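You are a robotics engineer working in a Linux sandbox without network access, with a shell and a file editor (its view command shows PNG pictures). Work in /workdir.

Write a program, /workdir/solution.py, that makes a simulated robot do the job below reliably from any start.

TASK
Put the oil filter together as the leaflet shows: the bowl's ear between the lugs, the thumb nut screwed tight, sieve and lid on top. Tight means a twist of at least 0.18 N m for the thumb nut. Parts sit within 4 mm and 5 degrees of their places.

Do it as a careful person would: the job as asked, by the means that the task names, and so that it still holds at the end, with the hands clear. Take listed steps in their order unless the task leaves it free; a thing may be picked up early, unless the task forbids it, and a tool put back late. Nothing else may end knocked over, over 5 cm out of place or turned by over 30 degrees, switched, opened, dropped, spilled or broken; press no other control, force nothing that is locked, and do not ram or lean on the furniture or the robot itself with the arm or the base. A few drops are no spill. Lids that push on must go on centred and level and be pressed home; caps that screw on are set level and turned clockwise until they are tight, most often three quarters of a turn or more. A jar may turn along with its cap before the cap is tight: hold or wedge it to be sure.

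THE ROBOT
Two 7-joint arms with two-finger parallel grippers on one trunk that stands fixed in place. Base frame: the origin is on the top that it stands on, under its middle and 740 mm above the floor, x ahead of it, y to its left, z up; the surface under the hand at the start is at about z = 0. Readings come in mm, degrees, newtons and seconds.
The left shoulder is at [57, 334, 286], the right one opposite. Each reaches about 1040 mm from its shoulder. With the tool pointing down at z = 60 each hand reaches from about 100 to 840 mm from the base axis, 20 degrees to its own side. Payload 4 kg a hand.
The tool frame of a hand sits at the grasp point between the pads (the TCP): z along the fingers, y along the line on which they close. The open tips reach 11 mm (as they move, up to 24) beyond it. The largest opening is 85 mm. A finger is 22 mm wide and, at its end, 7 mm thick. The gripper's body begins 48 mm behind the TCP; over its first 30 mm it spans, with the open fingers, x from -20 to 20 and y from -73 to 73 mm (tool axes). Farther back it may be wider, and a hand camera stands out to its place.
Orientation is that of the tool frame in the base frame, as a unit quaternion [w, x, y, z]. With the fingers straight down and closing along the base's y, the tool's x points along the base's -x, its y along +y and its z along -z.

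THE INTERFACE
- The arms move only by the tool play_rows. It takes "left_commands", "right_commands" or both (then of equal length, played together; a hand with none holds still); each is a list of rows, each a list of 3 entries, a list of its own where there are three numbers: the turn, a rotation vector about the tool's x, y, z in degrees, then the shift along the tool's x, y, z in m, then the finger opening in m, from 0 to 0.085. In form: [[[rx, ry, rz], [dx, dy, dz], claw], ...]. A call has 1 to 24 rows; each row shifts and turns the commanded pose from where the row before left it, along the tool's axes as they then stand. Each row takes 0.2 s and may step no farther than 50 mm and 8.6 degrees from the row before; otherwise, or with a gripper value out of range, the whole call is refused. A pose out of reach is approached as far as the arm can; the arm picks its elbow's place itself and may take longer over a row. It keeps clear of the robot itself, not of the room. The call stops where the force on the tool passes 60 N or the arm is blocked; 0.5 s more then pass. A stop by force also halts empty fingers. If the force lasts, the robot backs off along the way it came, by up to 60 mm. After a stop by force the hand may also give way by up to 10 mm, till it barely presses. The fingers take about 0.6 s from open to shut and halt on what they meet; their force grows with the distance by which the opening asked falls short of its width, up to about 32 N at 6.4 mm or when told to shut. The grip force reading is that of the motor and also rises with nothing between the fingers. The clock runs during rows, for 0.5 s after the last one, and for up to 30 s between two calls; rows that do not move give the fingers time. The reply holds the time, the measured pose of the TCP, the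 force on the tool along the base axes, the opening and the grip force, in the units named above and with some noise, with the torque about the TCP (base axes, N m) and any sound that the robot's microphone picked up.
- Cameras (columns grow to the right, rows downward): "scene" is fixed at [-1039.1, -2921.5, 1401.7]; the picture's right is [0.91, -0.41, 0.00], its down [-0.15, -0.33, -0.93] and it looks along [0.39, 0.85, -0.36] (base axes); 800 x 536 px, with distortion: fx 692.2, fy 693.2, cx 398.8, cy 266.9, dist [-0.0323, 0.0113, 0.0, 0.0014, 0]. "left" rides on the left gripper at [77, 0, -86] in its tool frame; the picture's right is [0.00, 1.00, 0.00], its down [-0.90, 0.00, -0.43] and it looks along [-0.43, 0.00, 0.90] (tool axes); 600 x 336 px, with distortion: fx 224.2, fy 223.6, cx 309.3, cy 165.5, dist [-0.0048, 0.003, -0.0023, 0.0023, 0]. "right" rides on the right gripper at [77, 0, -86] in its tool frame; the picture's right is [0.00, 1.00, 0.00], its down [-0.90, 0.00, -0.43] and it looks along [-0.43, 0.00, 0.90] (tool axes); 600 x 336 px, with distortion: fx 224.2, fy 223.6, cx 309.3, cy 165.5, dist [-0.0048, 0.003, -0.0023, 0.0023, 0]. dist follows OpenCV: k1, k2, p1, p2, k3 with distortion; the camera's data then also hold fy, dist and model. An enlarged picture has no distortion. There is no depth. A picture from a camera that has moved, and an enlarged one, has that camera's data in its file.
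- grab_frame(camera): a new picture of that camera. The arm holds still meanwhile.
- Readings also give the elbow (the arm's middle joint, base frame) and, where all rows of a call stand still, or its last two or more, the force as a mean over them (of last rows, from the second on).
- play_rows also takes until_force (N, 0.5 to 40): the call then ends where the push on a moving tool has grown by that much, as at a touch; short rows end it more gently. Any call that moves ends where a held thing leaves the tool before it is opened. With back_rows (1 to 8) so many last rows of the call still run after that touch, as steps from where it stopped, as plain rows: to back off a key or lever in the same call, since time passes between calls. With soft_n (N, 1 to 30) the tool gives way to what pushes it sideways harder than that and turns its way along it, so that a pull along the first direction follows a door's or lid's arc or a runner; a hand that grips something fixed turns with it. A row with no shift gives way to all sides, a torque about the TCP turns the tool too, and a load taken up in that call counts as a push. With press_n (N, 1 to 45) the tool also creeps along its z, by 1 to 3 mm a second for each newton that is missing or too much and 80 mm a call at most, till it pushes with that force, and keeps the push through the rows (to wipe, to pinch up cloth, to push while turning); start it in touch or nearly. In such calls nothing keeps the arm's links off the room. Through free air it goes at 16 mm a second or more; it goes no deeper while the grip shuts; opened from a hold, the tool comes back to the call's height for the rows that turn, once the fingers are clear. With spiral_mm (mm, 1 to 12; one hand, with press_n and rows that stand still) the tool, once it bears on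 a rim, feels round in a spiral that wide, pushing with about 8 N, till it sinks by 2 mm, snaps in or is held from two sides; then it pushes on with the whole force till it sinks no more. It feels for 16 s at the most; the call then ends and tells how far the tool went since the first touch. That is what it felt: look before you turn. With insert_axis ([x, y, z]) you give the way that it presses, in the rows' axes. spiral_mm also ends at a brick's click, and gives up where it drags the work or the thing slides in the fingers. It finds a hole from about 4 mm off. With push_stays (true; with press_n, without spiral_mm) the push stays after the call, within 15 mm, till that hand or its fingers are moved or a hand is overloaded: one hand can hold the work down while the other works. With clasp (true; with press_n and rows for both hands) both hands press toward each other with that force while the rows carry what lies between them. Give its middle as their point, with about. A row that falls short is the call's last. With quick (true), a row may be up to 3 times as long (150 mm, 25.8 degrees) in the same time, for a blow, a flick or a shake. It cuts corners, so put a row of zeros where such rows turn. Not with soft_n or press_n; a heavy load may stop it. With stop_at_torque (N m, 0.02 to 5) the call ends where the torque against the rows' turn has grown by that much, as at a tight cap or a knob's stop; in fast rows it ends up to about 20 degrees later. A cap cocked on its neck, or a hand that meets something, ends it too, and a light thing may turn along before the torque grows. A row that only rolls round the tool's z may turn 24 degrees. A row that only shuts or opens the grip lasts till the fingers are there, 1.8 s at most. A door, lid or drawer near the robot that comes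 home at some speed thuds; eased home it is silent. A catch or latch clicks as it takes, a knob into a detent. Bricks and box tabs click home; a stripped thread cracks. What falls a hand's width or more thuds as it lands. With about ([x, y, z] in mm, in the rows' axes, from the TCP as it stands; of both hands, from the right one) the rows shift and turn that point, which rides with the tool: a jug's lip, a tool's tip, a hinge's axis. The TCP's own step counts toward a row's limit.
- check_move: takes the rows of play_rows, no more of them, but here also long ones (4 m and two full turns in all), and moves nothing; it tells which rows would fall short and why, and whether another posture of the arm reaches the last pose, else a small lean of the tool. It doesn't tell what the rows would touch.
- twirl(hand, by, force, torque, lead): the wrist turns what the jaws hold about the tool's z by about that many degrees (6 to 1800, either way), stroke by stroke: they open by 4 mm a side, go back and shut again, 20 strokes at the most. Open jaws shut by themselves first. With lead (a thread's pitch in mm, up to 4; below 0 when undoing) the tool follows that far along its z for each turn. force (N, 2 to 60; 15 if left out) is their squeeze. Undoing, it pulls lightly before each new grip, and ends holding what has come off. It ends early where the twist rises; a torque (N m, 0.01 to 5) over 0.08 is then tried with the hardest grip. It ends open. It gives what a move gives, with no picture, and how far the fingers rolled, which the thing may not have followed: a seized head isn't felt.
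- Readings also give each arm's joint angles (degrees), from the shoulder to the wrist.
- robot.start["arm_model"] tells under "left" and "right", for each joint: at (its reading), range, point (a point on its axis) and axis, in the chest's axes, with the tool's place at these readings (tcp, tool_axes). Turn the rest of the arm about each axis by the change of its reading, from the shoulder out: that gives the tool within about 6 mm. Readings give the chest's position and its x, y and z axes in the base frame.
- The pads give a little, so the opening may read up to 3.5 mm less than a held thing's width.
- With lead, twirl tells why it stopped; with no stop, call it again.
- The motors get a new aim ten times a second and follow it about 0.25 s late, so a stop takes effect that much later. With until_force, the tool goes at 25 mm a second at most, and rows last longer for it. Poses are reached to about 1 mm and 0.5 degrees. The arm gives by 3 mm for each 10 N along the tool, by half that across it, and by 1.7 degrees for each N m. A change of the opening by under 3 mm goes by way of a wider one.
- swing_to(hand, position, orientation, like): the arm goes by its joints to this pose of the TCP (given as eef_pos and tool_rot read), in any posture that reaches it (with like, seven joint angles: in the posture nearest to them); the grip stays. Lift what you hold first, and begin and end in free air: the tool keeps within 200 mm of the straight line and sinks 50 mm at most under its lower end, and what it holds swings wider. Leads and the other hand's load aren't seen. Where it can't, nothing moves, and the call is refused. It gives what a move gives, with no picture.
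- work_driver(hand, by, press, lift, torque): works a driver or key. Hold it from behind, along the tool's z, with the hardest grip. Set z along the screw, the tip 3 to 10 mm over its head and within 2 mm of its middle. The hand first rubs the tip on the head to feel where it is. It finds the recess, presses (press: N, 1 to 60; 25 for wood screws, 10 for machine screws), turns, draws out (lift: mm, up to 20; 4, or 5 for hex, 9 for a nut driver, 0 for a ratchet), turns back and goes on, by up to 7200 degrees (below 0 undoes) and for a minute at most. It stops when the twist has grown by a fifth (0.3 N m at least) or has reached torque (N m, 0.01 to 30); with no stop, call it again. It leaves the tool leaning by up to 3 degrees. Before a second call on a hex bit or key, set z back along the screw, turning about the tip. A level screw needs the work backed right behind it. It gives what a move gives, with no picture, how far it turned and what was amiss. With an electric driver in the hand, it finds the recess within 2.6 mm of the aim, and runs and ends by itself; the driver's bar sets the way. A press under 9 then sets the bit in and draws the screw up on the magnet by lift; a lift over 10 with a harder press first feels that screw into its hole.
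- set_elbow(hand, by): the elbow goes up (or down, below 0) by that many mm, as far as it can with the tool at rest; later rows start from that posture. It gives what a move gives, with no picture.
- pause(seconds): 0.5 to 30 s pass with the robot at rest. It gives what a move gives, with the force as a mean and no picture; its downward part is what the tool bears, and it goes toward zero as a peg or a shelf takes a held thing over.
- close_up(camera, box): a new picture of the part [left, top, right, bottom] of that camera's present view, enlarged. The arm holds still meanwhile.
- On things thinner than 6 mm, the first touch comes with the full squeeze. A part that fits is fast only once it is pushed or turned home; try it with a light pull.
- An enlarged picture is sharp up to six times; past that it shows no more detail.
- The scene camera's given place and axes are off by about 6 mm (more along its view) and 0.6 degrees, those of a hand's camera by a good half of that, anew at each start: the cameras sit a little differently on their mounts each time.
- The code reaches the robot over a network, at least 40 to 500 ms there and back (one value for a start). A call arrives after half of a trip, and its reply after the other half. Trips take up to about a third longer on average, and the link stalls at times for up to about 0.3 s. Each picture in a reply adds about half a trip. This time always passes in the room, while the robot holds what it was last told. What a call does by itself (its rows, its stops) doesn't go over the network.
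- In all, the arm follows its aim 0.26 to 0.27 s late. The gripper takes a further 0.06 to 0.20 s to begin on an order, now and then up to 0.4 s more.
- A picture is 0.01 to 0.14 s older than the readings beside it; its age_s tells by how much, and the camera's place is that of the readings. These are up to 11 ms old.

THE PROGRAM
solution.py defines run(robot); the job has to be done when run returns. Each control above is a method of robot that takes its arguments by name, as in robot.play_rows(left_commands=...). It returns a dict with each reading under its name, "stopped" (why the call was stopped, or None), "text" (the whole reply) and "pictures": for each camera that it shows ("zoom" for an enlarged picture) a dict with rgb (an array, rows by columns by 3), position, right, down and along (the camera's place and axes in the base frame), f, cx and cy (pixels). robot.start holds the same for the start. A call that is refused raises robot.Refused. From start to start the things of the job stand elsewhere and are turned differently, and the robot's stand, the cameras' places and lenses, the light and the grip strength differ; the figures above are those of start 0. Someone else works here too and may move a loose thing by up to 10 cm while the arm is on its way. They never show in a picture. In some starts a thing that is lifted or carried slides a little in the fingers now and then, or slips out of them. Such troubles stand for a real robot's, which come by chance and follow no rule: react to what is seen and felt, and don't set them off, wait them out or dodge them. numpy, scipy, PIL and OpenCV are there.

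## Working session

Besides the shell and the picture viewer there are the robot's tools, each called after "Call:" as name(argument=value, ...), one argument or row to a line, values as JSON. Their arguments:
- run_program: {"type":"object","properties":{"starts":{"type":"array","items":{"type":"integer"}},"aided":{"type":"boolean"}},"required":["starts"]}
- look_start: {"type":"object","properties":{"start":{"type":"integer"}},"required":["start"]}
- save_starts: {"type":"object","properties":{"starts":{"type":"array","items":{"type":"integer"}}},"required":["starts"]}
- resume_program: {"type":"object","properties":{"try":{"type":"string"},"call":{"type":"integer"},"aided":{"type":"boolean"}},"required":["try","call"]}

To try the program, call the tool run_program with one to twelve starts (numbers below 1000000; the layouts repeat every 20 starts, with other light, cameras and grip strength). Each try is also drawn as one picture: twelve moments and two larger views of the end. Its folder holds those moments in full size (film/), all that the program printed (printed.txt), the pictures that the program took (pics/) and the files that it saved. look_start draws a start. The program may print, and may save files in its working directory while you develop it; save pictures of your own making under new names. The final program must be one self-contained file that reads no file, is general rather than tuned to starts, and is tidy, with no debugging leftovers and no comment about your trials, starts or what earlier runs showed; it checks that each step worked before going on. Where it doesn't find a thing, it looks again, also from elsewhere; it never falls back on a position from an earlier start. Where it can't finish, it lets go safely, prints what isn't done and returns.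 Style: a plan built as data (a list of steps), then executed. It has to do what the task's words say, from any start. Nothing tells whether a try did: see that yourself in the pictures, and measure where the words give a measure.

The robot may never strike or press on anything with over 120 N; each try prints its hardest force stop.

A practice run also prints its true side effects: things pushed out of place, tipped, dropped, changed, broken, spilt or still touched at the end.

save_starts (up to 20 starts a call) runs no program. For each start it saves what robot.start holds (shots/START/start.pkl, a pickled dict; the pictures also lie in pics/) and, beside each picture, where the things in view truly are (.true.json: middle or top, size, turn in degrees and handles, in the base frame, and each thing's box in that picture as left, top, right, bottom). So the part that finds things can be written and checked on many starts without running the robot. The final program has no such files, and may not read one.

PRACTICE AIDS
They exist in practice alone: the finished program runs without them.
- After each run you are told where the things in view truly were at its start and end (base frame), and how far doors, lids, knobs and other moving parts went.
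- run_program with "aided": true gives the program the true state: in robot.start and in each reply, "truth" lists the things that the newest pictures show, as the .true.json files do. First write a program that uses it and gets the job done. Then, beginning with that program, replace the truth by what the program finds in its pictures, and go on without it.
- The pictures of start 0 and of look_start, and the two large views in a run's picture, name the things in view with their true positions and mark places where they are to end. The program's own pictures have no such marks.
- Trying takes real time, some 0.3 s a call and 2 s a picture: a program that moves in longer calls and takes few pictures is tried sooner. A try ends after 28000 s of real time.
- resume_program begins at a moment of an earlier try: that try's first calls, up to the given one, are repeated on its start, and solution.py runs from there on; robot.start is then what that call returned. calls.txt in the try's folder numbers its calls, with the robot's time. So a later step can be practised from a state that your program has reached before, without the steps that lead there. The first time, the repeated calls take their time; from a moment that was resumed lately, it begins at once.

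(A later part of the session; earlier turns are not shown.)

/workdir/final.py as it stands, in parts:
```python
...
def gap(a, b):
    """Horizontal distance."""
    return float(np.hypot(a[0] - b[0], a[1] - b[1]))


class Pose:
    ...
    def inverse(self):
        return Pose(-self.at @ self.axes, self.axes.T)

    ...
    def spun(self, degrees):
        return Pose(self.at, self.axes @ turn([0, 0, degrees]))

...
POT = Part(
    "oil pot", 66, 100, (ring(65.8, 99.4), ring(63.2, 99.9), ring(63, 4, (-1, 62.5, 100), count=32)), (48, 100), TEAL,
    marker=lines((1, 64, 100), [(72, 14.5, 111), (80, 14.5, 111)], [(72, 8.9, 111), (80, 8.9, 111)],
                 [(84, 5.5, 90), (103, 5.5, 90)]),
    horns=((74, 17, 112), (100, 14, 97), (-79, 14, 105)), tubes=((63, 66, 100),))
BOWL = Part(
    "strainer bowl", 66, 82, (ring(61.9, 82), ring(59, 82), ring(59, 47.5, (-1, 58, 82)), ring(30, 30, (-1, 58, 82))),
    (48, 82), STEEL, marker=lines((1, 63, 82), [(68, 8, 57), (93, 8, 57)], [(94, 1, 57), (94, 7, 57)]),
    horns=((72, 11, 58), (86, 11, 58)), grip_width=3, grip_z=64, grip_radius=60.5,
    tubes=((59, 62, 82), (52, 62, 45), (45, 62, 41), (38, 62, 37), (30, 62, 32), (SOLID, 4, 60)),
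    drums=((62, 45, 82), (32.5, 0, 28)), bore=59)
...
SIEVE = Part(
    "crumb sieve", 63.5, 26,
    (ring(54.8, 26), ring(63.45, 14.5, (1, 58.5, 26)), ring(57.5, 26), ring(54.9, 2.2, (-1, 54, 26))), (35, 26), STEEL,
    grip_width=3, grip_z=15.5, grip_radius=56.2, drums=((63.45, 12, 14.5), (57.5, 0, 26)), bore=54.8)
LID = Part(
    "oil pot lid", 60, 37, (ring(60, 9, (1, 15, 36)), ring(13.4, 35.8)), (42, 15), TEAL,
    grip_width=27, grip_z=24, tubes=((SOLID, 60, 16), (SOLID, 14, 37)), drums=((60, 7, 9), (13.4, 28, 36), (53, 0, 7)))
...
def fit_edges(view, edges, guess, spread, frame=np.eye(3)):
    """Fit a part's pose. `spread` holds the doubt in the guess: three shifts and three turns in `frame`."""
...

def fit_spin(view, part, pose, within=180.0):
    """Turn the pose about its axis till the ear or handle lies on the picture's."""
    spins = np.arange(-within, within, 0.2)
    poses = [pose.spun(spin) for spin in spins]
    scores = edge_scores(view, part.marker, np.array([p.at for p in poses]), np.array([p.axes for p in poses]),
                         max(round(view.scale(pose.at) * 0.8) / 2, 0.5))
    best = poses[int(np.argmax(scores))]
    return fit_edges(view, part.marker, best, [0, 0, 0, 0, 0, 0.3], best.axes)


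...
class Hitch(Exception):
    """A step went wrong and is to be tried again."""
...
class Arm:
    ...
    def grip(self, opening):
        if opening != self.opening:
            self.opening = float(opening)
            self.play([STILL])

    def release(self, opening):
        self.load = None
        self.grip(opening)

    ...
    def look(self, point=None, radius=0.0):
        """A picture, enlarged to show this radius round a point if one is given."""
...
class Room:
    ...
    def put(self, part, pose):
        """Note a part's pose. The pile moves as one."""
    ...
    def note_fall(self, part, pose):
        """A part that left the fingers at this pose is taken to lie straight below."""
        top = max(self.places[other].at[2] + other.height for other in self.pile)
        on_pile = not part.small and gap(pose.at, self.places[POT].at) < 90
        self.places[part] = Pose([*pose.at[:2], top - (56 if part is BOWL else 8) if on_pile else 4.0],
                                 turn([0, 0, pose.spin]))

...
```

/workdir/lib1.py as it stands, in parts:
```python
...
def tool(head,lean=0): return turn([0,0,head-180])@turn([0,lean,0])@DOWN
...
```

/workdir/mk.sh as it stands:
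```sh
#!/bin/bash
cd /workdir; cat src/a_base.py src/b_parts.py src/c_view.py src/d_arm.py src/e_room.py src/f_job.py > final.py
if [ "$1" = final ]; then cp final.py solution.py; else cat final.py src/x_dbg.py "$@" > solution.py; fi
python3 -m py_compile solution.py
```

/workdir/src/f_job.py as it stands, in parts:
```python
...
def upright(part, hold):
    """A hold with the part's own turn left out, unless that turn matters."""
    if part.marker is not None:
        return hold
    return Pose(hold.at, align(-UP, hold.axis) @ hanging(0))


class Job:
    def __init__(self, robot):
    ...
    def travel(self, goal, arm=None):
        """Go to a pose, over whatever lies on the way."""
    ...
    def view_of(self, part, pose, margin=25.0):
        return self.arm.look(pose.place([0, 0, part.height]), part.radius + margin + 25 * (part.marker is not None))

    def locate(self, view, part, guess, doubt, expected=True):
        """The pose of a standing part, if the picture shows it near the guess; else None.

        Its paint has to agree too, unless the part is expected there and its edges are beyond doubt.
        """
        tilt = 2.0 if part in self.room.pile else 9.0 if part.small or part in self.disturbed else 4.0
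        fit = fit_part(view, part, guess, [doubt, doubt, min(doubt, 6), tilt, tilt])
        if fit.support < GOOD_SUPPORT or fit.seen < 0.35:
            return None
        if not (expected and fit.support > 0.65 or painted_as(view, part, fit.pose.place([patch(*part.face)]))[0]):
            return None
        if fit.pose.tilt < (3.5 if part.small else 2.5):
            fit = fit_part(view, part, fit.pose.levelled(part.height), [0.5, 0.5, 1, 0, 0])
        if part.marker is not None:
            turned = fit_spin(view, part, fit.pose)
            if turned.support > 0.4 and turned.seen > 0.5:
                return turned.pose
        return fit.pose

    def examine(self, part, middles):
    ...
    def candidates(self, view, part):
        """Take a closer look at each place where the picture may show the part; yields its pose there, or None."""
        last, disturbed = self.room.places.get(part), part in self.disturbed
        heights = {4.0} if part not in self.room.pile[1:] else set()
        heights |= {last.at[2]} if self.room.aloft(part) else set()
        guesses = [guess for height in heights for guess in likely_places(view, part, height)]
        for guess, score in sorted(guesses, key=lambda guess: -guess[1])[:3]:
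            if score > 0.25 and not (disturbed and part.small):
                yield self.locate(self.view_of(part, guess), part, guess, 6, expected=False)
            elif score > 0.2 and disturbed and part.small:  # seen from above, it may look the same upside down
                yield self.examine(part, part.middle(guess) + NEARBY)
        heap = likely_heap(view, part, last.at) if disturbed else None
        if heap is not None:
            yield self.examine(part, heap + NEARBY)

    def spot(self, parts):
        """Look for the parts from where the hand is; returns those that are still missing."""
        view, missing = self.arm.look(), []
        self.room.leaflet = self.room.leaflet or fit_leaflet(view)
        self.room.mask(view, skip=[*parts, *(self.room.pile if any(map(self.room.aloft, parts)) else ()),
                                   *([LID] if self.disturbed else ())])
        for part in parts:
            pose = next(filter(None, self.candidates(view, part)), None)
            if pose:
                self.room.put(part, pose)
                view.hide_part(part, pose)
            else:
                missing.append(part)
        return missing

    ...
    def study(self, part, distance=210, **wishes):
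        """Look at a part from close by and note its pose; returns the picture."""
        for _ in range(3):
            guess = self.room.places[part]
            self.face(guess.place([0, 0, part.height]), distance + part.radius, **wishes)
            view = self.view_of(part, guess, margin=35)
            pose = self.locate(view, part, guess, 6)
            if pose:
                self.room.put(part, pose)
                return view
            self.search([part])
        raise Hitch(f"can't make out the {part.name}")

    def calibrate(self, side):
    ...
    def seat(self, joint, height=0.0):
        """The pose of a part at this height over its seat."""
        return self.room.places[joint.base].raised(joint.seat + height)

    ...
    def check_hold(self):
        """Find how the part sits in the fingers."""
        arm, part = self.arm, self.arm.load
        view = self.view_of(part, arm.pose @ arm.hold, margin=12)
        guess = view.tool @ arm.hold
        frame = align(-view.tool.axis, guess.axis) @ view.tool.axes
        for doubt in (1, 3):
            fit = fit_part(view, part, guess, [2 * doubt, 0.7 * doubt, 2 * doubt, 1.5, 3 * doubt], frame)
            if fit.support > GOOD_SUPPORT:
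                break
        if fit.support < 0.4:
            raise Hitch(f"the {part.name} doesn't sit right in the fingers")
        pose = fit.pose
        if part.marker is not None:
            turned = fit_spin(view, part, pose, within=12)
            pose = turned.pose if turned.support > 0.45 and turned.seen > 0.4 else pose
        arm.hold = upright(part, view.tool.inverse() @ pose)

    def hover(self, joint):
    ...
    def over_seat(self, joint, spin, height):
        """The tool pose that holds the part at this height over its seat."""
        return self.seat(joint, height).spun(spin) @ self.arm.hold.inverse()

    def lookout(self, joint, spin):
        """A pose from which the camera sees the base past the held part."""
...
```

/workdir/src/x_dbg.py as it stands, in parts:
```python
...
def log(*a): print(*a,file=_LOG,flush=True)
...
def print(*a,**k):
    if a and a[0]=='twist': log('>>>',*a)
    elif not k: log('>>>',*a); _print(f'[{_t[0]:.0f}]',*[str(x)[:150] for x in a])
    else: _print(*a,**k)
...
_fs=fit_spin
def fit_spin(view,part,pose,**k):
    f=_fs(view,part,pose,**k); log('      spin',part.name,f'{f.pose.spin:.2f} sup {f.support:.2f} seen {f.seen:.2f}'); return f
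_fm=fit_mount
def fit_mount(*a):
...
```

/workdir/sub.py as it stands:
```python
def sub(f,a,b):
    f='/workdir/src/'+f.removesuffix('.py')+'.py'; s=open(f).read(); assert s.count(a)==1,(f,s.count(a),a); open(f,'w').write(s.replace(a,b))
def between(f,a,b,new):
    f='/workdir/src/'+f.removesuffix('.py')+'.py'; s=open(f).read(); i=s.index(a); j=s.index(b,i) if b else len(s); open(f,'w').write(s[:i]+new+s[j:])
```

```bash
cd /workdir && python3 - <<'E'
from sub import *
sub('c_view','''def fit_spin(view, part, pose, within=180.0):
    """Turn the pose about its axis till the ear or handle lies on the picture's."""
''','''def fit_spin(view, part, pose, support, within=180.0):
    """The pose, turned about its axis till the ear or handle lies on the picture's; None with less support."""
''')
sub('c_view','''    return fit_edges(view, part.marker, best, [0, 0, 0, 0, 0, 0.3], best.axes)
''','''    fit = fit_edges(view, part.marker, best, [0, 0, 0, 0, 0, 0.3], best.axes)
    return fit.pose if fit.support > support and fit.seen > 0.5 else None
''')
sub('f_job','''        if part.marker is not None:
            turned = fit_spin(view, part, fit.pose)
            if turned.support > 0.4 and turned.seen > 0.5:
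                return turned.pose
        return fit.pose
''','''        return fit.pose
''')
sub('f_job','''            pose = self.locate(view, part, guess, 6)
            if pose:
                self.room.put(part, pose)
                return view
''','''            pose = self.locate(view, part, guess, 6)
            if pose and part.marker is not None and part not in self.room.pile[1:]:
                pose = fit_spin(view, part, pose, support=0.4)
            if pose:
                self.room.put(part, pose)
                return view
''')
sub('f_job','''        pose = fit.pose
        if part.marker is not None:
            turned = fit_spin(view, part, pose, within=12)
            pose = turned.pose if turned.support > 0.45 and turned.seen > 0.4 else pose
        arm.hold = upright(part, view.tool.inverse() @ pose)
''','''        turned = part.marker is not None and fit_spin(view, part, fit.pose, support=0.45, within=12)
        arm.hold = upright(part, view.tool.inverse() @ (turned or fit.pose))
''')
sub('f_job','''            if pose:
                self.room.put(base, pose)
                return
            view = arm.look()
''','''            if pose:
                turned = base is POT and fit_spin(view, base, pose, support=0.65)
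                self.room.put(base, turned or pose)
                return
            view = arm.look()
''')
sub('f_job','''                yield self.locate(self.view_of(part, guess), part, guess, 6, expected=False)
''','''                yield self.locate(self.view_of(part, guess), part, guess.spun(last.spin), 6, expected=False)
''')
sub('f_job','''        last, disturbed = self.room.places.get(part), part in self.disturbed
''','''        last, disturbed = self.room.places.get(part, Pose([0, 0, 0])), part in self.disturbed
''')
sub('x_dbg','''def fit_spin(view,part,pose,**k):
    f=_fs(view,part,pose,**k); log('      spin',part.name,f'{f.pose.spin:.2f} sup {f.support:.2f} seen {f.seen:.2f}'); return f
''','''def fit_spin(view,part,pose,**k):
    f=_fs(view,part,pose,**k); log('      spin',part.name,f and f'{f.spin:.2f}'); return f
''')
E
cat > src/y_drop.py <<'E'

# practice only: let go of one part on its way, then let the program recover; ends after that part is in place
class _End(Exception): pass
_sb=Job.sight_base; _D={}
_CHOICE=[BOWL,BOWL,BOWL,SIEVE,SIEVE,LID]
def sight_base(self,joint,spin):
    if not _D:
        rng=np.random.default_rng(int(abs(self.arms['left'].lens['f'])*1000)+int(self.arms['left'].lens['rgb'].sum())%1000)
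        _D.update(part=_CHOICE[rng.integers(len(_CHOICE))],d=rng.uniform(0,1),mode=rng.integers(3))
    if joint.part is not _D['part'] or _D.get('done'): return _sb(self,joint,spin)
    _D['done']=1
    arm=self.arm; goal=self.lookout(joint,spin)
    if _D['mode']==0:
        _sb(self,joint,spin); goal=self.over_seat(joint,spin,joint.entry+25)
    mv=arm.move
    def part_way(*goals,**k): mv(*goals[:max(1,int(len(goals)*(0.3+0.7*_D['d'])))],**k)
    arm.move=part_way
    try: self.travel(goal)
    finally: del arm.move
    pose=arm.pose@arm.hold
    arm.release(joint.part.grip_width+9); arm.grip(0)
    self.room.note_fall(joint.part,pose)
    print('DROP',joint.part.name,'mode',_D['mode'],'from',pose.at.round(),'off pile',round(gap(pose.at,self.seat(joint).at)),'call',_N[0])
    raise Hitch('dropped on purpose')
Job.sight_base=sight_base
_as=Job.assemble
def assemble(self,joint):
    _as(self,joint)
    if _D.get('done'): print('RECOVERED',joint.part.name); raise _End
# the small parts are left out when a later part is the one to drop
PLAN=tuple((n,assemble if a is _as else a,*r) for n,a,*r in PLAN if not (a is Job.tighten or r and isinstance(r[0],Joint) and r[0].part.small))
TRIES=5
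_run=run
def run(robot):
    try: _run(robot)
    except _End: pass
E
./mk.sh src/y_drop.py
```

```text
(no output)
```

Call:
run_program(
  starts=[140,141,142,143,144,145,146,147,148,149,150,151],
  aided=true,
)

```text
start 140: the program ran to its end; ended at 627 s after 184 calls; force stops 0; side effects: none; picture: runs/026_start140/film.png
truly, at the start (base frame, mm): oil pot middle [373.0, 264.0, 56.0], turned 169.0 degrees; strainer bowl middle [288.0, 480.0, 49.0], turned 31.0 degrees; felt disc middle [244.0, -224.0, 4.0], turned -48.0 degrees; charcoal cartridge middle [154.0, 59.0, 11.0], turned -141.0 degrees; pressure plate middle [467.0, 36.0, 15.0], turned 74.0 degrees; crumb sieve middle [442.0, 470.0, 21.0], turned -91.0 degrees; oil pot lid middle [345.0, 24.0, 27.0], turned -90.0 degrees; thumb nut middle [508.0, -118.0, 17.0], turned -70.0 degrees; oil filter leaflet middle [630.0, 234.0, 133.0], turned -90.0 degrees; beige prep board middle [365.0, -31.0, 7.0], turned -90.0 degrees; grey prep board middle [354.0, 471.0, 4.0], turned -91.0 degrees
truly, at the end (base frame, mm): oil pot middle [373.0, 264.0, 56.0], turned 169.0 degrees; strainer bowl middle [332.0, 401.0, 59.0], turned -54.0 degrees; felt disc middle [244.0, -224.0, 4.0], turned -48.0 degrees; charcoal cartridge middle [154.0, 59.0, 11.0], turned -141.0 degrees; pressure plate middle [467.0, 36.0, 15.0], turned 74.0 degrees; crumb sieve middle [442.0, 470.0, 21.0], turned -91.0 degrees; oil pot lid middle [345.0, 24.0, 27.0], turned -90.0 degrees; thumb nut middle [508.0, -118.0, 17.0], turned -70.0 degrees; grey prep board middle [354.0, 471.0, 4.0], turned -91.0 degrees
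[193] DROP strainer bowl mode 2 from [358. 442. 127.] off pile 183 call 76
[193] set the bowl in the pot, its ear between the lugs: dropped on purpose
[435] set the bowl in the pot, its ear between the lugs: no hand can get at the strainer bowl as it lies
[514] set the bowl in the pot, its ear between the lugs: no hand can get at the strainer bowl as it lies
[556] set the bowl in the pot, its ear between the lugs: no hand can get at the strainer bowl as it lies
[596] set the bowl in the pot, its ear between the lugs: no hand can get at the strainer bowl as it lies
[627] Not done: set the bowl in the pot, its ear between the lugs; set the sieve on the bowl; put the lid on; take the hands clear

start 141: the program ran to its end; ended at 296 s after 132 calls; force stops 0; side effects: none; picture: runs/026_start141/film.png
truly, at the start (base frame, mm): oil pot middle [374.0, 230.0, 56.0], turned 2.0 degrees; strainer bowl middle [279.0, 484.0, 49.0], turned 42.0 degrees; felt disc middle [188.0, -111.0, 9.0], turned -123.0 degrees; charcoal cartridge middle [434.0, -233.0, 11.0], turned -123.0 degrees; pressure plate middle [312.0, -219.0, 7.0], turned 85.0 degrees; crumb sieve middle [432.0, 504.0, 21.0], turned -80.0 degrees; oil pot lid middle [345.0, 24.0, 27.0], turned -90.0 degrees; thumb nut middle [514.0, -34.0, 17.0], turned -116.0 degrees; beige prep board middle [365.0, -31.0, 7.0], turned -90.0 degrees; oil filter leaflet middle [630.0, 234.0, 133.0], turned -90.0 degrees; grey prep board middle [345.0, 489.0, 4.0], turned -80.0 degrees
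truly, at the end (base frame, mm): oil pot middle [374.0, 230.0, 56.0], turned 2.0 degrees; strainer bowl middle [376.0, 229.0, 85.0], turned 3.0 degrees; felt disc middle [188.0, -111.0, 9.0], turned -123.0 degrees; charcoal cartridge middle [434.0, -233.0, 11.0], turned -123.0 degrees; pressure plate middle [312.0, -219.0, 7.0], turned 85.0 degrees; crumb sieve middle [364.0, 229.0, 127.0], turned -134.0 degrees; oil pot lid middle [345.0, 24.0, 27.0], turned -90.0 degrees; thumb nut middle [514.0, -34.0, 17.0], turned -116.0 degrees; oil filter leaflet middle [630.0, 234.0, 133.0], turned -90.0 degrees; grey prep board middle [345.0, 489.0, 4.0], turned -80.0 degrees; beige prep board middle [365.0, -31.0, 7.0], turned -90.0 degrees
[245] DROP crumb sieve mode 0 from [386. 277. 149.] off pile 53 call 101
[245] set the sieve on the bowl: dropped on purpose
[296] RECOVERED crumb sieve

start 142: the program ran to its end; ended at 724 s after 251 calls; force stops 0; side effects: none; picture: runs/026_start142/film.png
truly, at the start (base frame, mm): oil pot middle [252.0, 265.0, 56.0], turned -169.0 degrees; strainer bowl middle [272.0, 525.0, 49.0], turned 26.0 degrees; felt disc middle [193.0, 8.0, 10.0], turned 47.0 degrees; charcoal cartridge middle [256.0, -150.0, 19.0], turned 116.0 degrees; pressure plate middle [602.0, -122.0, 7.0], turned -154.0 degrees; crumb sieve middle [425.0, 501.0, 21.0], turned -96.0 degrees; oil pot lid middle [345.0, 24.0, 27.0], turned -90.0 degrees; thumb nut middle [501.0, -22.0, 17.0], turned 152.0 degrees; oil filter leaflet middle [630.0, 234.0, 133.0], turned -90.0 degrees; beige prep board middle [365.0, -31.0, 7.0], turned -90.0 degrees; grey prep board middle [337.0, 510.0, 4.0], turned -96.0 degrees
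truly, at the end (base frame, mm): oil pot middle [252.0, 265.0, 56.0], turned -169.0 degrees; strainer bowl middle [250.0, 264.0, 85.0], turned -168.0 degrees; felt disc middle [193.0, 8.0, 10.0], turned 47.0 degrees; charcoal cartridge middle [256.0, -150.0, 19.0], turned 116.0 degrees; pressure plate middle [602.0, -122.0, 7.0], turned -154.0 degrees; crumb sieve middle [425.0, 501.0, 21.0], turned -96.0 degrees; oil pot lid middle [345.0, 24.0, 27.0], turned -90.0 degrees; thumb nut middle [501.0, -22.0, 17.0], turned 152.0 degrees; grey prep board middle [337.0, 510.0, 4.0], turned -96.0 degrees; oil filter leaflet middle [630.0, 234.0, 133.0], turned -90.0 degrees
[219] DROP strainer bowl mode 0 from [257. 253. 134.] off pile 15 call 78
[219] set the bowl in the pot, its ear between the lugs: dropped on purpose
[266] set the bowl in the pot, its ear between the lugs: the strainer bowl has left the fingers
[534] set the bowl in the pot, its ear between the lugs: no hand can get at the strainer bowl as it lies
[661] set the bowl in the pot, its ear between the lugs: the fingers missed the strainer bowl
[724] RECOVERED strainer bowl

start 143: the program ran to its end; ended at 624 s after 179 calls; force stops 0; side effects: none; picture: runs/026_start143/film.png
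truly, at the start (base frame, mm): oil pot middle [401.0, 135.0, 56.0], turned -131.0 degrees; strainer bowl middle [253.0, 415.0, 49.0], turned 96.0 degrees; felt disc middle [233.0, -236.0, 12.0], turned -48.0 degrees; charcoal cartridge middle [478.0, -312.0, 11.0], turned -134.0 degrees; pressure plate middle [446.0, -179.0, 15.0], turned -177.0 degrees; crumb sieve middle [430.0, 398.0, 21.0], turned -94.0 degrees; oil pot lid middle [345.0, -76.0, 27.0], turned -90.0 degrees; thumb nut middle [516.0, -156.0, 17.0], turned 162.0 degrees; beige prep board middle [365.0, -131.0, 7.0], turned -90.0 degrees; oil filter leaflet middle [633.0, 147.0, 133.0], turned -90.0 degrees
truly, at the end (base frame, mm): oil pot middle [401.0, 135.0, 56.0], turned -131.0 degrees; strainer bowl middle [297.0, 315.0, 66.0], turned 30.0 degrees; felt disc middle [233.0, -236.0, 12.0], turned -48.0 degrees; charcoal cartridge middle [478.0, -312.0, 11.0], turned -134.0 degrees; pressure plate middle [446.0, -179.0, 15.0], turned -177.0 degrees; crumb sieve middle [430.0, 399.0, 21.0], turned -94.0 degrees; oil pot lid middle [345.0, -76.0, 27.0], turned -90.0 degrees; thumb nut middle [516.0, -156.0, 17.0], turned 162.0 degrees; grey prep board middle [342.0, 405.0, 4.0], turned -94.0 degrees
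[192] DROP strainer bowl mode 2 from [308. 383.  65.] off pile 259 call 72
[192] set the bowl in the pot, its ear between the lugs: dropped on purpose
[301] set the bowl in the pot, its ear between the lugs: no hand can get at the strainer bowl as it lies
[510] set the bowl in the pot, its ear between the lugs: no hand can get at the strainer bowl as it lies
[543] set the bowl in the pot, its ear between the lugs: no hand can get at the strainer bowl as it lies
[614] set the bowl in the pot, its ear between the lugs: the right hand was held up: it fell short
[624] Not done: set the bowl in the pot, its ear between the lugs; set the sieve on the bowl; put the lid on; take the hands clear

start 144: the program ran to its end; ended at 363 s after 158 calls; force stops 0; side effects: none; picture: runs/026_start144/film.png
truly, at the start (base frame, mm): oil pot middle [332.0, 263.0, 56.0], turned -173.0 degrees; strainer bowl middle [289.0, 538.0, 49.0], turned 26.0 degrees; felt disc middle [228.0, 97.0, 12.0], turned -88.0 degrees; charcoal cartridge middle [270.0, -246.0, 11.0], turned 84.0 degrees; pressure plate middle [485.0, -186.0, 11.0], turned 24.0 degrees; crumb sieve middle [442.0, 514.0, 21.0], turned -96.0 degrees; oil pot lid middle [345.0, 24.0, 27.0], turned -90.0 degrees; thumb nut middle [490.0, -51.0, 17.0], turned 33.0 degrees; oil filter leaflet middle [630.0, 234.0, 133.0], turned -90.0 degrees; beige prep board middle [365.0, -31.0, 7.0], turned -90.0 degrees; grey prep board middle [354.0, 524.0, 4.0], turned -96.0 degrees
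truly, at the end (base frame, mm): oil pot middle [332.0, 263.0, 56.0], turned -173.0 degrees; strainer bowl middle [330.0, 262.0, 85.0], turned -173.0 degrees; felt disc middle [228.0, 97.0, 12.0], turned -88.0 degrees; charcoal cartridge middle [270.0, -246.0, 11.0], turned 84.0 degrees; pressure plate middle [485.0, -186.0, 11.0], turned 24.0 degrees; crumb sieve middle [343.0, 264.0, 127.0], turned -140.0 degrees; oil pot lid middle [342.0, 263.0, 152.0], turned -76.0 degrees; thumb nut middle [490.0, -51.0, 17.0], turned 33.0 degrees; oil filter leaflet middle [630.0, 234.0, 133.0], turned -90.0 degrees; beige prep board middle [365.0, -31.0, 7.0], turned -90.0 degrees; grey prep board middle [354.0, 524.0, 4.0], turned -96.0 degrees
[310] DROP oil pot lid mode 1 from [366. 398. 162.] off pile 136 call 128
[310] put the lid on: dropped on purpose
[362] RECOVERED oil pot lid

start 145: the program ran to its end; ended at 404 s after 133 calls; force stops 0; side effects: none; picture: runs/026_start145/film.png
truly, at the start (base frame, mm): oil pot middle [345.0, 184.0, 56.0], turned -103.0 degrees; strainer bowl middle [225.0, 430.0, 49.0], turned 34.0 degrees; felt disc middle [418.0, -49.0, 12.0], turned 2.0 degrees; charcoal cartridge middle [551.0, -95.0, 11.0], turned 1.0 degrees; pressure plate middle [377.0, -270.0, 7.0], turned -178.0 degrees; crumb sieve middle [379.0, 427.0, 21.0], turned -88.0 degrees; oil pot lid middle [295.0, -26.0, 27.0], turned -90.0 degrees; thumb nut middle [447.0, -161.0, 17.0], turned -90.0 degrees; oil filter leaflet middle [580.0, 184.0, 133.0], turned -90.0 degrees; beige prep board middle [315.0, -81.0, 7.0], turned -90.0 degrees; grey prep board middle [291.0, 425.0, 4.0], turned -88.0 degrees
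truly, at the end (base frame, mm): oil pot middle [345.0, 184.0, 56.0], turned -103.0 degrees; strainer bowl middle [228.0, 206.0, 42.0], turned -92.0 degrees; felt disc middle [418.0, -49.0, 12.0], turned 2.0 degrees; charcoal cartridge middle [551.0, -95.0, 11.0], turned 1.0 degrees; pressure plate middle [377.0, -270.0, 7.0], turned -178.0 degrees; crumb sieve middle [379.0, 427.0, 21.0], turned -88.0 degrees; oil pot lid middle [295.0, -26.0, 27.0], turned -90.0 degrees; thumb nut middle [447.0, -161.0, 17.0], turned -90.0 degrees; grey prep board middle [291.0, 425.0, 4.0], turned -88.0 degrees
[200] set the bowl in the pot, its ear between the lugs: the fingers missed the strainer bowl
[250] DROP strainer bowl mode 0 from [298. 256. 132.] off pile 80 call 92
[250] set the bowl in the pot, its ear between the lugs: dropped on purpose
[273] set the bowl in the pot, its ear between the lugs: no hand can get at the strainer bowl as it lies
[348] set the bowl in the pot, its ear between the lugs: the fingers missed the strainer bowl
[377] set the bowl in the pot, its ear between the lugs: no hand can get at the strainer bowl as it lies
[404] Not done: set the bowl in the pot, its ear between the lugs; set the sieve on the bowl; put the lid on; take the hands clear

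start 146: the program ran to its end; ended at 290 s after 106 calls; force stops 0; side effects: none; picture: runs/026_start146/film.png
truly, at the start (base frame, mm): oil pot middle [256.0, 259.0, 56.0], turned 178.0 degrees; strainer bowl middle [278.0, 533.0, 49.0], turned 28.0 degrees; felt disc middle [469.0, -231.0, 4.0], turned 46.0 degrees; charcoal cartridge middle [124.0, 1.0, 11.0], turned -18.0 degrees; pressure plate middle [371.0, -171.0, 12.0], turned -140.0 degrees; crumb sieve middle [432.0, 515.0, 21.0], turned -94.0 degrees; oil pot lid middle [326.0, 22.0, 27.0], turned -62.0 degrees; thumb nut middle [501.0, -48.0, 17.0], turned 26.0 degrees; oil filter leaflet middle [630.0, 234.0, 133.0], turned -90.0 degrees; beige prep board middle [365.0, -31.0, 7.0], turned -90.0 degrees; grey prep board middle [344.0, 521.0, 4.0], turned -94.0 degrees
truly, at the end (base frame, mm): oil pot middle [256.0, 259.0, 56.0], turned 178.0 degrees; strainer bowl middle [254.0, 258.0, 85.0], turned 178.0 degrees; felt disc middle [469.0, -231.0, 4.0], turned 46.0 degrees; charcoal cartridge middle [124.0, 1.0, 11.0], turned -18.0 degrees; pressure plate middle [371.0, -171.0, 12.0], turned -140.0 degrees; crumb sieve middle [432.0, 515.0, 21.0], turned -94.0 degrees; oil pot lid middle [326.0, 22.0, 27.0], turned -62.0 degrees; thumb nut middle [501.0, -48.0, 17.0], turned 26.0 degrees; grey prep board middle [344.0, 521.0, 4.0], turned -94.0 degrees; oil filter leaflet middle [630.0, 234.0, 133.0], turned -90.0 degrees
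[222] DROP strainer bowl mode 2 from [299. 253. 133.] off pile 31 call 75
[222] set the bowl in the pot, its ear between the lugs: dropped on purpose
[289] RECOVERED strainer bowl

start 147: the program ran to its end; ended at 334 s after 126 calls; force stops 0; side effects: none; picture: runs/026_start147/film.png
truly, at the start (base frame, mm): oil pot middle [370.0, 136.0, 56.0], turned -163.0 degrees; strainer bowl middle [238.0, 357.0, 49.0], turned -156.0 degrees; felt disc middle [224.0, -171.0, 12.0], turned 113.0 degrees; charcoal cartridge middle [627.0, -235.0, 11.0], turned 97.0 degrees; pressure plate middle [397.0, -176.0, 15.0], turned -178.0 degrees; crumb sieve middle [428.0, 370.0, 21.0], turned -96.0 degrees; oil pot lid middle [345.0, -76.0, 27.0], turned -90.0 degrees; thumb nut middle [504.0, -226.0, 17.0], turned 31.0 degrees; oil filter leaflet middle [630.0, 134.0, 133.0], turned -90.0 degrees; beige prep board middle [365.0, -131.0, 7.0], turned -90.0 degrees; grey prep board middle [341.0, 380.0, 4.0], turned -96.0 degrees
truly, at the end (base frame, mm): oil pot middle [370.0, 136.0, 56.0], turned -163.0 degrees; strainer bowl middle [368.0, 136.0, 85.0], turned -163.0 degrees; felt disc middle [224.0, -171.0, 12.0], turned 113.0 degrees; charcoal cartridge middle [627.0, -235.0, 11.0], turned 97.0 degrees; pressure plate middle [397.0, -176.0, 15.0], turned -178.0 degrees; crumb sieve middle [381.0, 140.0, 127.0], turned -128.0 degrees; oil pot lid middle [345.0, -76.0, 27.0], turned -90.0 degrees; thumb nut middle [504.0, -226.0, 17.0], turned 31.0 degrees; oil filter leaflet middle [630.0, 134.0, 133.0], turned -90.0 degrees; grey prep board middle [341.0, 380.0, 4.0], turned -96.0 degrees; beige prep board middle [365.0, -131.0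, 7.0], turned -90.0 degrees
[278] DROP crumb sieve mode 1 from [342. 100. 156.] off pile 56 call 97
[278] set the sieve on the bowl: dropped on purpose
[333] RECOVERED crumb sieve

start 148: the program ran to its end; ended at 377 s after 141 calls; force stops 0; side effects: none; picture: runs/026_start148/film.png
truly, at the start (base frame, mm): oil pot middle [227.0, 238.0, 56.0], turned -4.0 degrees; strainer bowl middle [173.0, 462.0, 49.0], turned 172.0 degrees; felt disc middle [103.0, 60.0, 12.0], turned -132.0 degrees; charcoal cartridge middle [301.0, -89.0, 19.0], turned -52.0 degrees; pressure plate middle [312.0, -233.0, 7.0], turned -34.0 degrees; crumb sieve middle [342.0, 515.0, 21.0], turned -87.0 degrees; oil pot lid middle [245.0, 24.0, 27.0], turned -90.0 degrees; thumb nut middle [406.0, -92.0, 17.0], turned -104.0 degrees; oil filter leaflet middle [530.0, 234.0, 133.0], turned -90.0 degrees; beige prep board middle [265.0, -31.0, 7.0], turned -90.0 degrees; grey prep board middle [254.0, 512.0, 4.0], turned -87.0 degrees
truly, at the end (base frame, mm): oil pot middle [227.0, 238.0, 56.0], turned -4.0 degrees; strainer bowl middle [167.0, 666.0, 42.0], turned 160.0 degrees; felt disc middle [103.0, 60.0, 12.0], turned -132.0 degrees; charcoal cartridge middle [301.0, -89.0, 19.0], turned -52.0 degrees; pressure plate middle [312.0, -233.0, 7.0], turned -34.0 degrees; crumb sieve middle [342.0, 515.0, 21.0], turned -87.0 degrees; oil pot lid middle [245.0, 24.0, 27.0], turned -90.0 degrees; thumb nut middle [406.0, -92.0, 17.0], turned -104.0 degrees; grey prep board middle [254.0, 511.0, 4.0], turned -87.0 degrees
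[197] set the bowl in the pot, its ear between the lugs: the strainer bowl has left the fingers
[237] set the bowl in the pot, its ear between the lugs: the strainer bowl has left the fingers
[279] set the bowl in the pot, its ear between the lugs: the strainer bowl has left the fingers
[329] set the bowl in the pot, its ear between the lugs: the left hand was held up: stopped in row 9 (left hand): the arm was blocked (hand on something out
[373] set the bowl in the pot, its ear between the lugs: the left hand was held up: stopped in row 10 (left hand): the arm was blocked (forearm on something
[377] Not done: set the bowl in the pot, its ear between the lugs; set the sieve on the bowl; put the lid on; take the hands clear

start 149: the program ran to its end; ended at 591 s after 201 calls; force stops 0; side effects: none; picture: runs/026_start149/film.png
truly, at the start (base frame, mm): oil pot middle [254.0, 234.0, 56.0], turned -96.0 degrees; strainer bowl middle [196.0, 495.0, 49.0], turned 32.0 degrees; felt disc middle [119.0, -128.0, 12.0], turned -167.0 degrees; charcoal cartridge middle [484.0, -68.0, 11.0], turned 6.0 degrees; crumb sieve middle [351.0, 488.0, 21.0], turned -90.0 degrees; oil pot lid middle [238.0, 28.0, 27.0], turned -91.0 degrees; thumb nut middle [369.0, -55.0, 17.0], turned 54.0 degrees; oil filter leaflet middle [530.0, 234.0, 133.0], turned -90.0 degrees; beige prep board middle [257.0, -28.0, 7.0], turned -91.0 degrees; grey prep board middle [263.0, 488.0, 4.0], turned -90.0 degrees
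truly, at the end (base frame, mm): oil pot middle [254.0, 234.0, 56.0], turned -96.0 degrees; strainer bowl middle [253.0, 232.0, 85.0], turned -95.0 degrees; felt disc middle [119.0, -128.0, 12.0], turned -167.0 degrees; charcoal cartridge middle [484.0, -68.0, 11.0], turned 6.0 degrees; pressure plate middle [104.0, 81.0, 15.0], turned -6.0 degrees; crumb sieve middle [253.0, 246.0, 127.0], turned 141.0 degrees; oil pot lid middle [238.0, 28.0, 27.0], turned -91.0 degrees; thumb nut middle [369.0, -55.0, 17.0], turned 54.0 degrees; oil filter leaflet middle [531.0, 234.0, 133.0], turned -90.0 degrees; beige prep board middle [257.0, -28.0, 7.0], turned -91.0 degrees; grey prep board middle [263.0, 488.0, 4.0], turned -90.0 degrees
[329] DROP crumb sieve mode 0 from [306. 271. 152.] off pile 58 call 116
[329] set the sieve on the bowl: dropped on purpose
[590] RECOVERED crumb sieve

start 150: the program ran to its end; ended at 527 s after 206 calls; force stops 0; side effects: none; picture: runs/026_start150/film.png
truly, at the start (base frame, mm): oil pot middle [301.0, 238.0, 56.0], turned 116.0 degrees; strainer bowl middle [299.0, 530.0, 49.0], turned -89.0 degrees; felt disc middle [66.0, -108.0, 4.0], turned 98.0 degrees; charcoal cartridge middle [640.0, -174.0, 11.0], turned -117.0 degrees; pressure plate middle [229.0, 58.0, 15.0], turned -175.0 degrees; crumb sieve middle [445.0, 521.0, 21.0], turned -92.0 degrees; oil pot lid middle [345.0, 24.0, 27.0], turned -90.0 degrees; thumb nut middle [496.0, -52.0, 17.0], turned 88.0 degrees; beige prep board middle [365.0, -31.0, 7.0], turned -90.0 degrees; oil filter leaflet middle [630.0, 234.0, 133.0], turned -90.0 degrees; grey prep board middle [357.0, 524.0, 4.0], turned -92.0 degrees
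truly, at the end (base frame, mm): oil pot middle [300.0, 239.0, 56.0], turned 114.0 degrees; strainer bowl middle [298.0, 241.0, 85.0], turned 114.0 degrees; felt disc middle [66.0, -108.0, 4.0], turned 98.0 degrees; charcoal cartridge middle [640.0, -174.0, 11.0], turned -117.0 degrees; pressure plate middle [229.0, 58.0, 15.0], turned -175.0 degrees; crumb sieve middle [304.0, 227.0, 127.0], turned -135.0 degrees; oil pot lid middle [385.0, 336.0, 22.0], turned 17.0 degrees; thumb nut middle [496.0, -52.0, 17.0], turned 88.0 degrees; grey prep board middle [357.0, 524.0, 4.0], turned -92.0 degrees
[174] set the bowl in the pot, its ear between the lugs: the strainer bowl is no longer where it was
[340] DROP oil pot lid mode 1 from [347. 326. 167.] off pile 109 call 141
[340] put the lid on: dropped on purpose
[388] put the lid on: the fingers missed the oil pot lid
[408] put the lid on: no hand can get at the oil pot lid as it lies
[465] put the lid on: the fingers missed the oil pot lid
[517] put the lid on: the fingers missed the oil pot lid
[527] Not done: put the lid on; take the hands clear

start 151: the program ran to its end; ended at 365 s after 129 calls; force stops 0; side effects: none; picture: runs/026_start151/film.png
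truly, at the start (base frame, mm): oil pot middle [172.0, 156.0, 56.0], turned 178.0 degrees; strainer bowl middle [262.0, 360.0, 49.0], turned 94.0 degrees; felt disc middle [198.0, -228.0, 10.0], turned 162.0 degrees; charcoal cartridge middle [329.0, 90.0, 11.0], turned 0.0 degrees; pressure plate middle [231.0, -117.0, 15.0], turned 170.0 degrees; crumb sieve middle [435.0, 372.0, 21.0], turned -86.0 degrees; oil pot lid middle [345.0, -76.0, 27.0], turned -90.0 degrees; thumb nut middle [497.0, -211.0, 17.0], turned -90.0 degrees; beige prep board middle [365.0, -131.0, 7.0], turned -90.0 degrees; oil filter leaflet middle [630.0, 134.0, 133.0], turned -90.0 degrees
truly, at the end (base frame, mm): oil pot middle [172.0, 155.0, 56.0], turned 178.0 degrees; strainer bowl middle [171.0, 155.0, 85.0], turned 179.0 degrees; felt disc middle [198.0, -228.0, 10.0], turned 162.0 degrees; charcoal cartridge middle [329.0, 90.0, 11.0], turned 0.0 degrees; pressure plate middle [231.0, -117.0, 15.0], turned 170.0 degrees; crumb sieve middle [185.0, 156.0, 127.0], turned -164.0 degrees; oil pot lid middle [345.0, -76.0, 27.0], turned -90.0 degrees; thumb nut middle [497.0, -211.0, 17.0], turned -90.0 degrees; grey prep board middle [348.0, 366.0, 4.0], turned -86.0 degrees
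[301] set the sieve on the bowl: the crumb sieve has left the fingers
[364] RECOVERED crumb sieve
```

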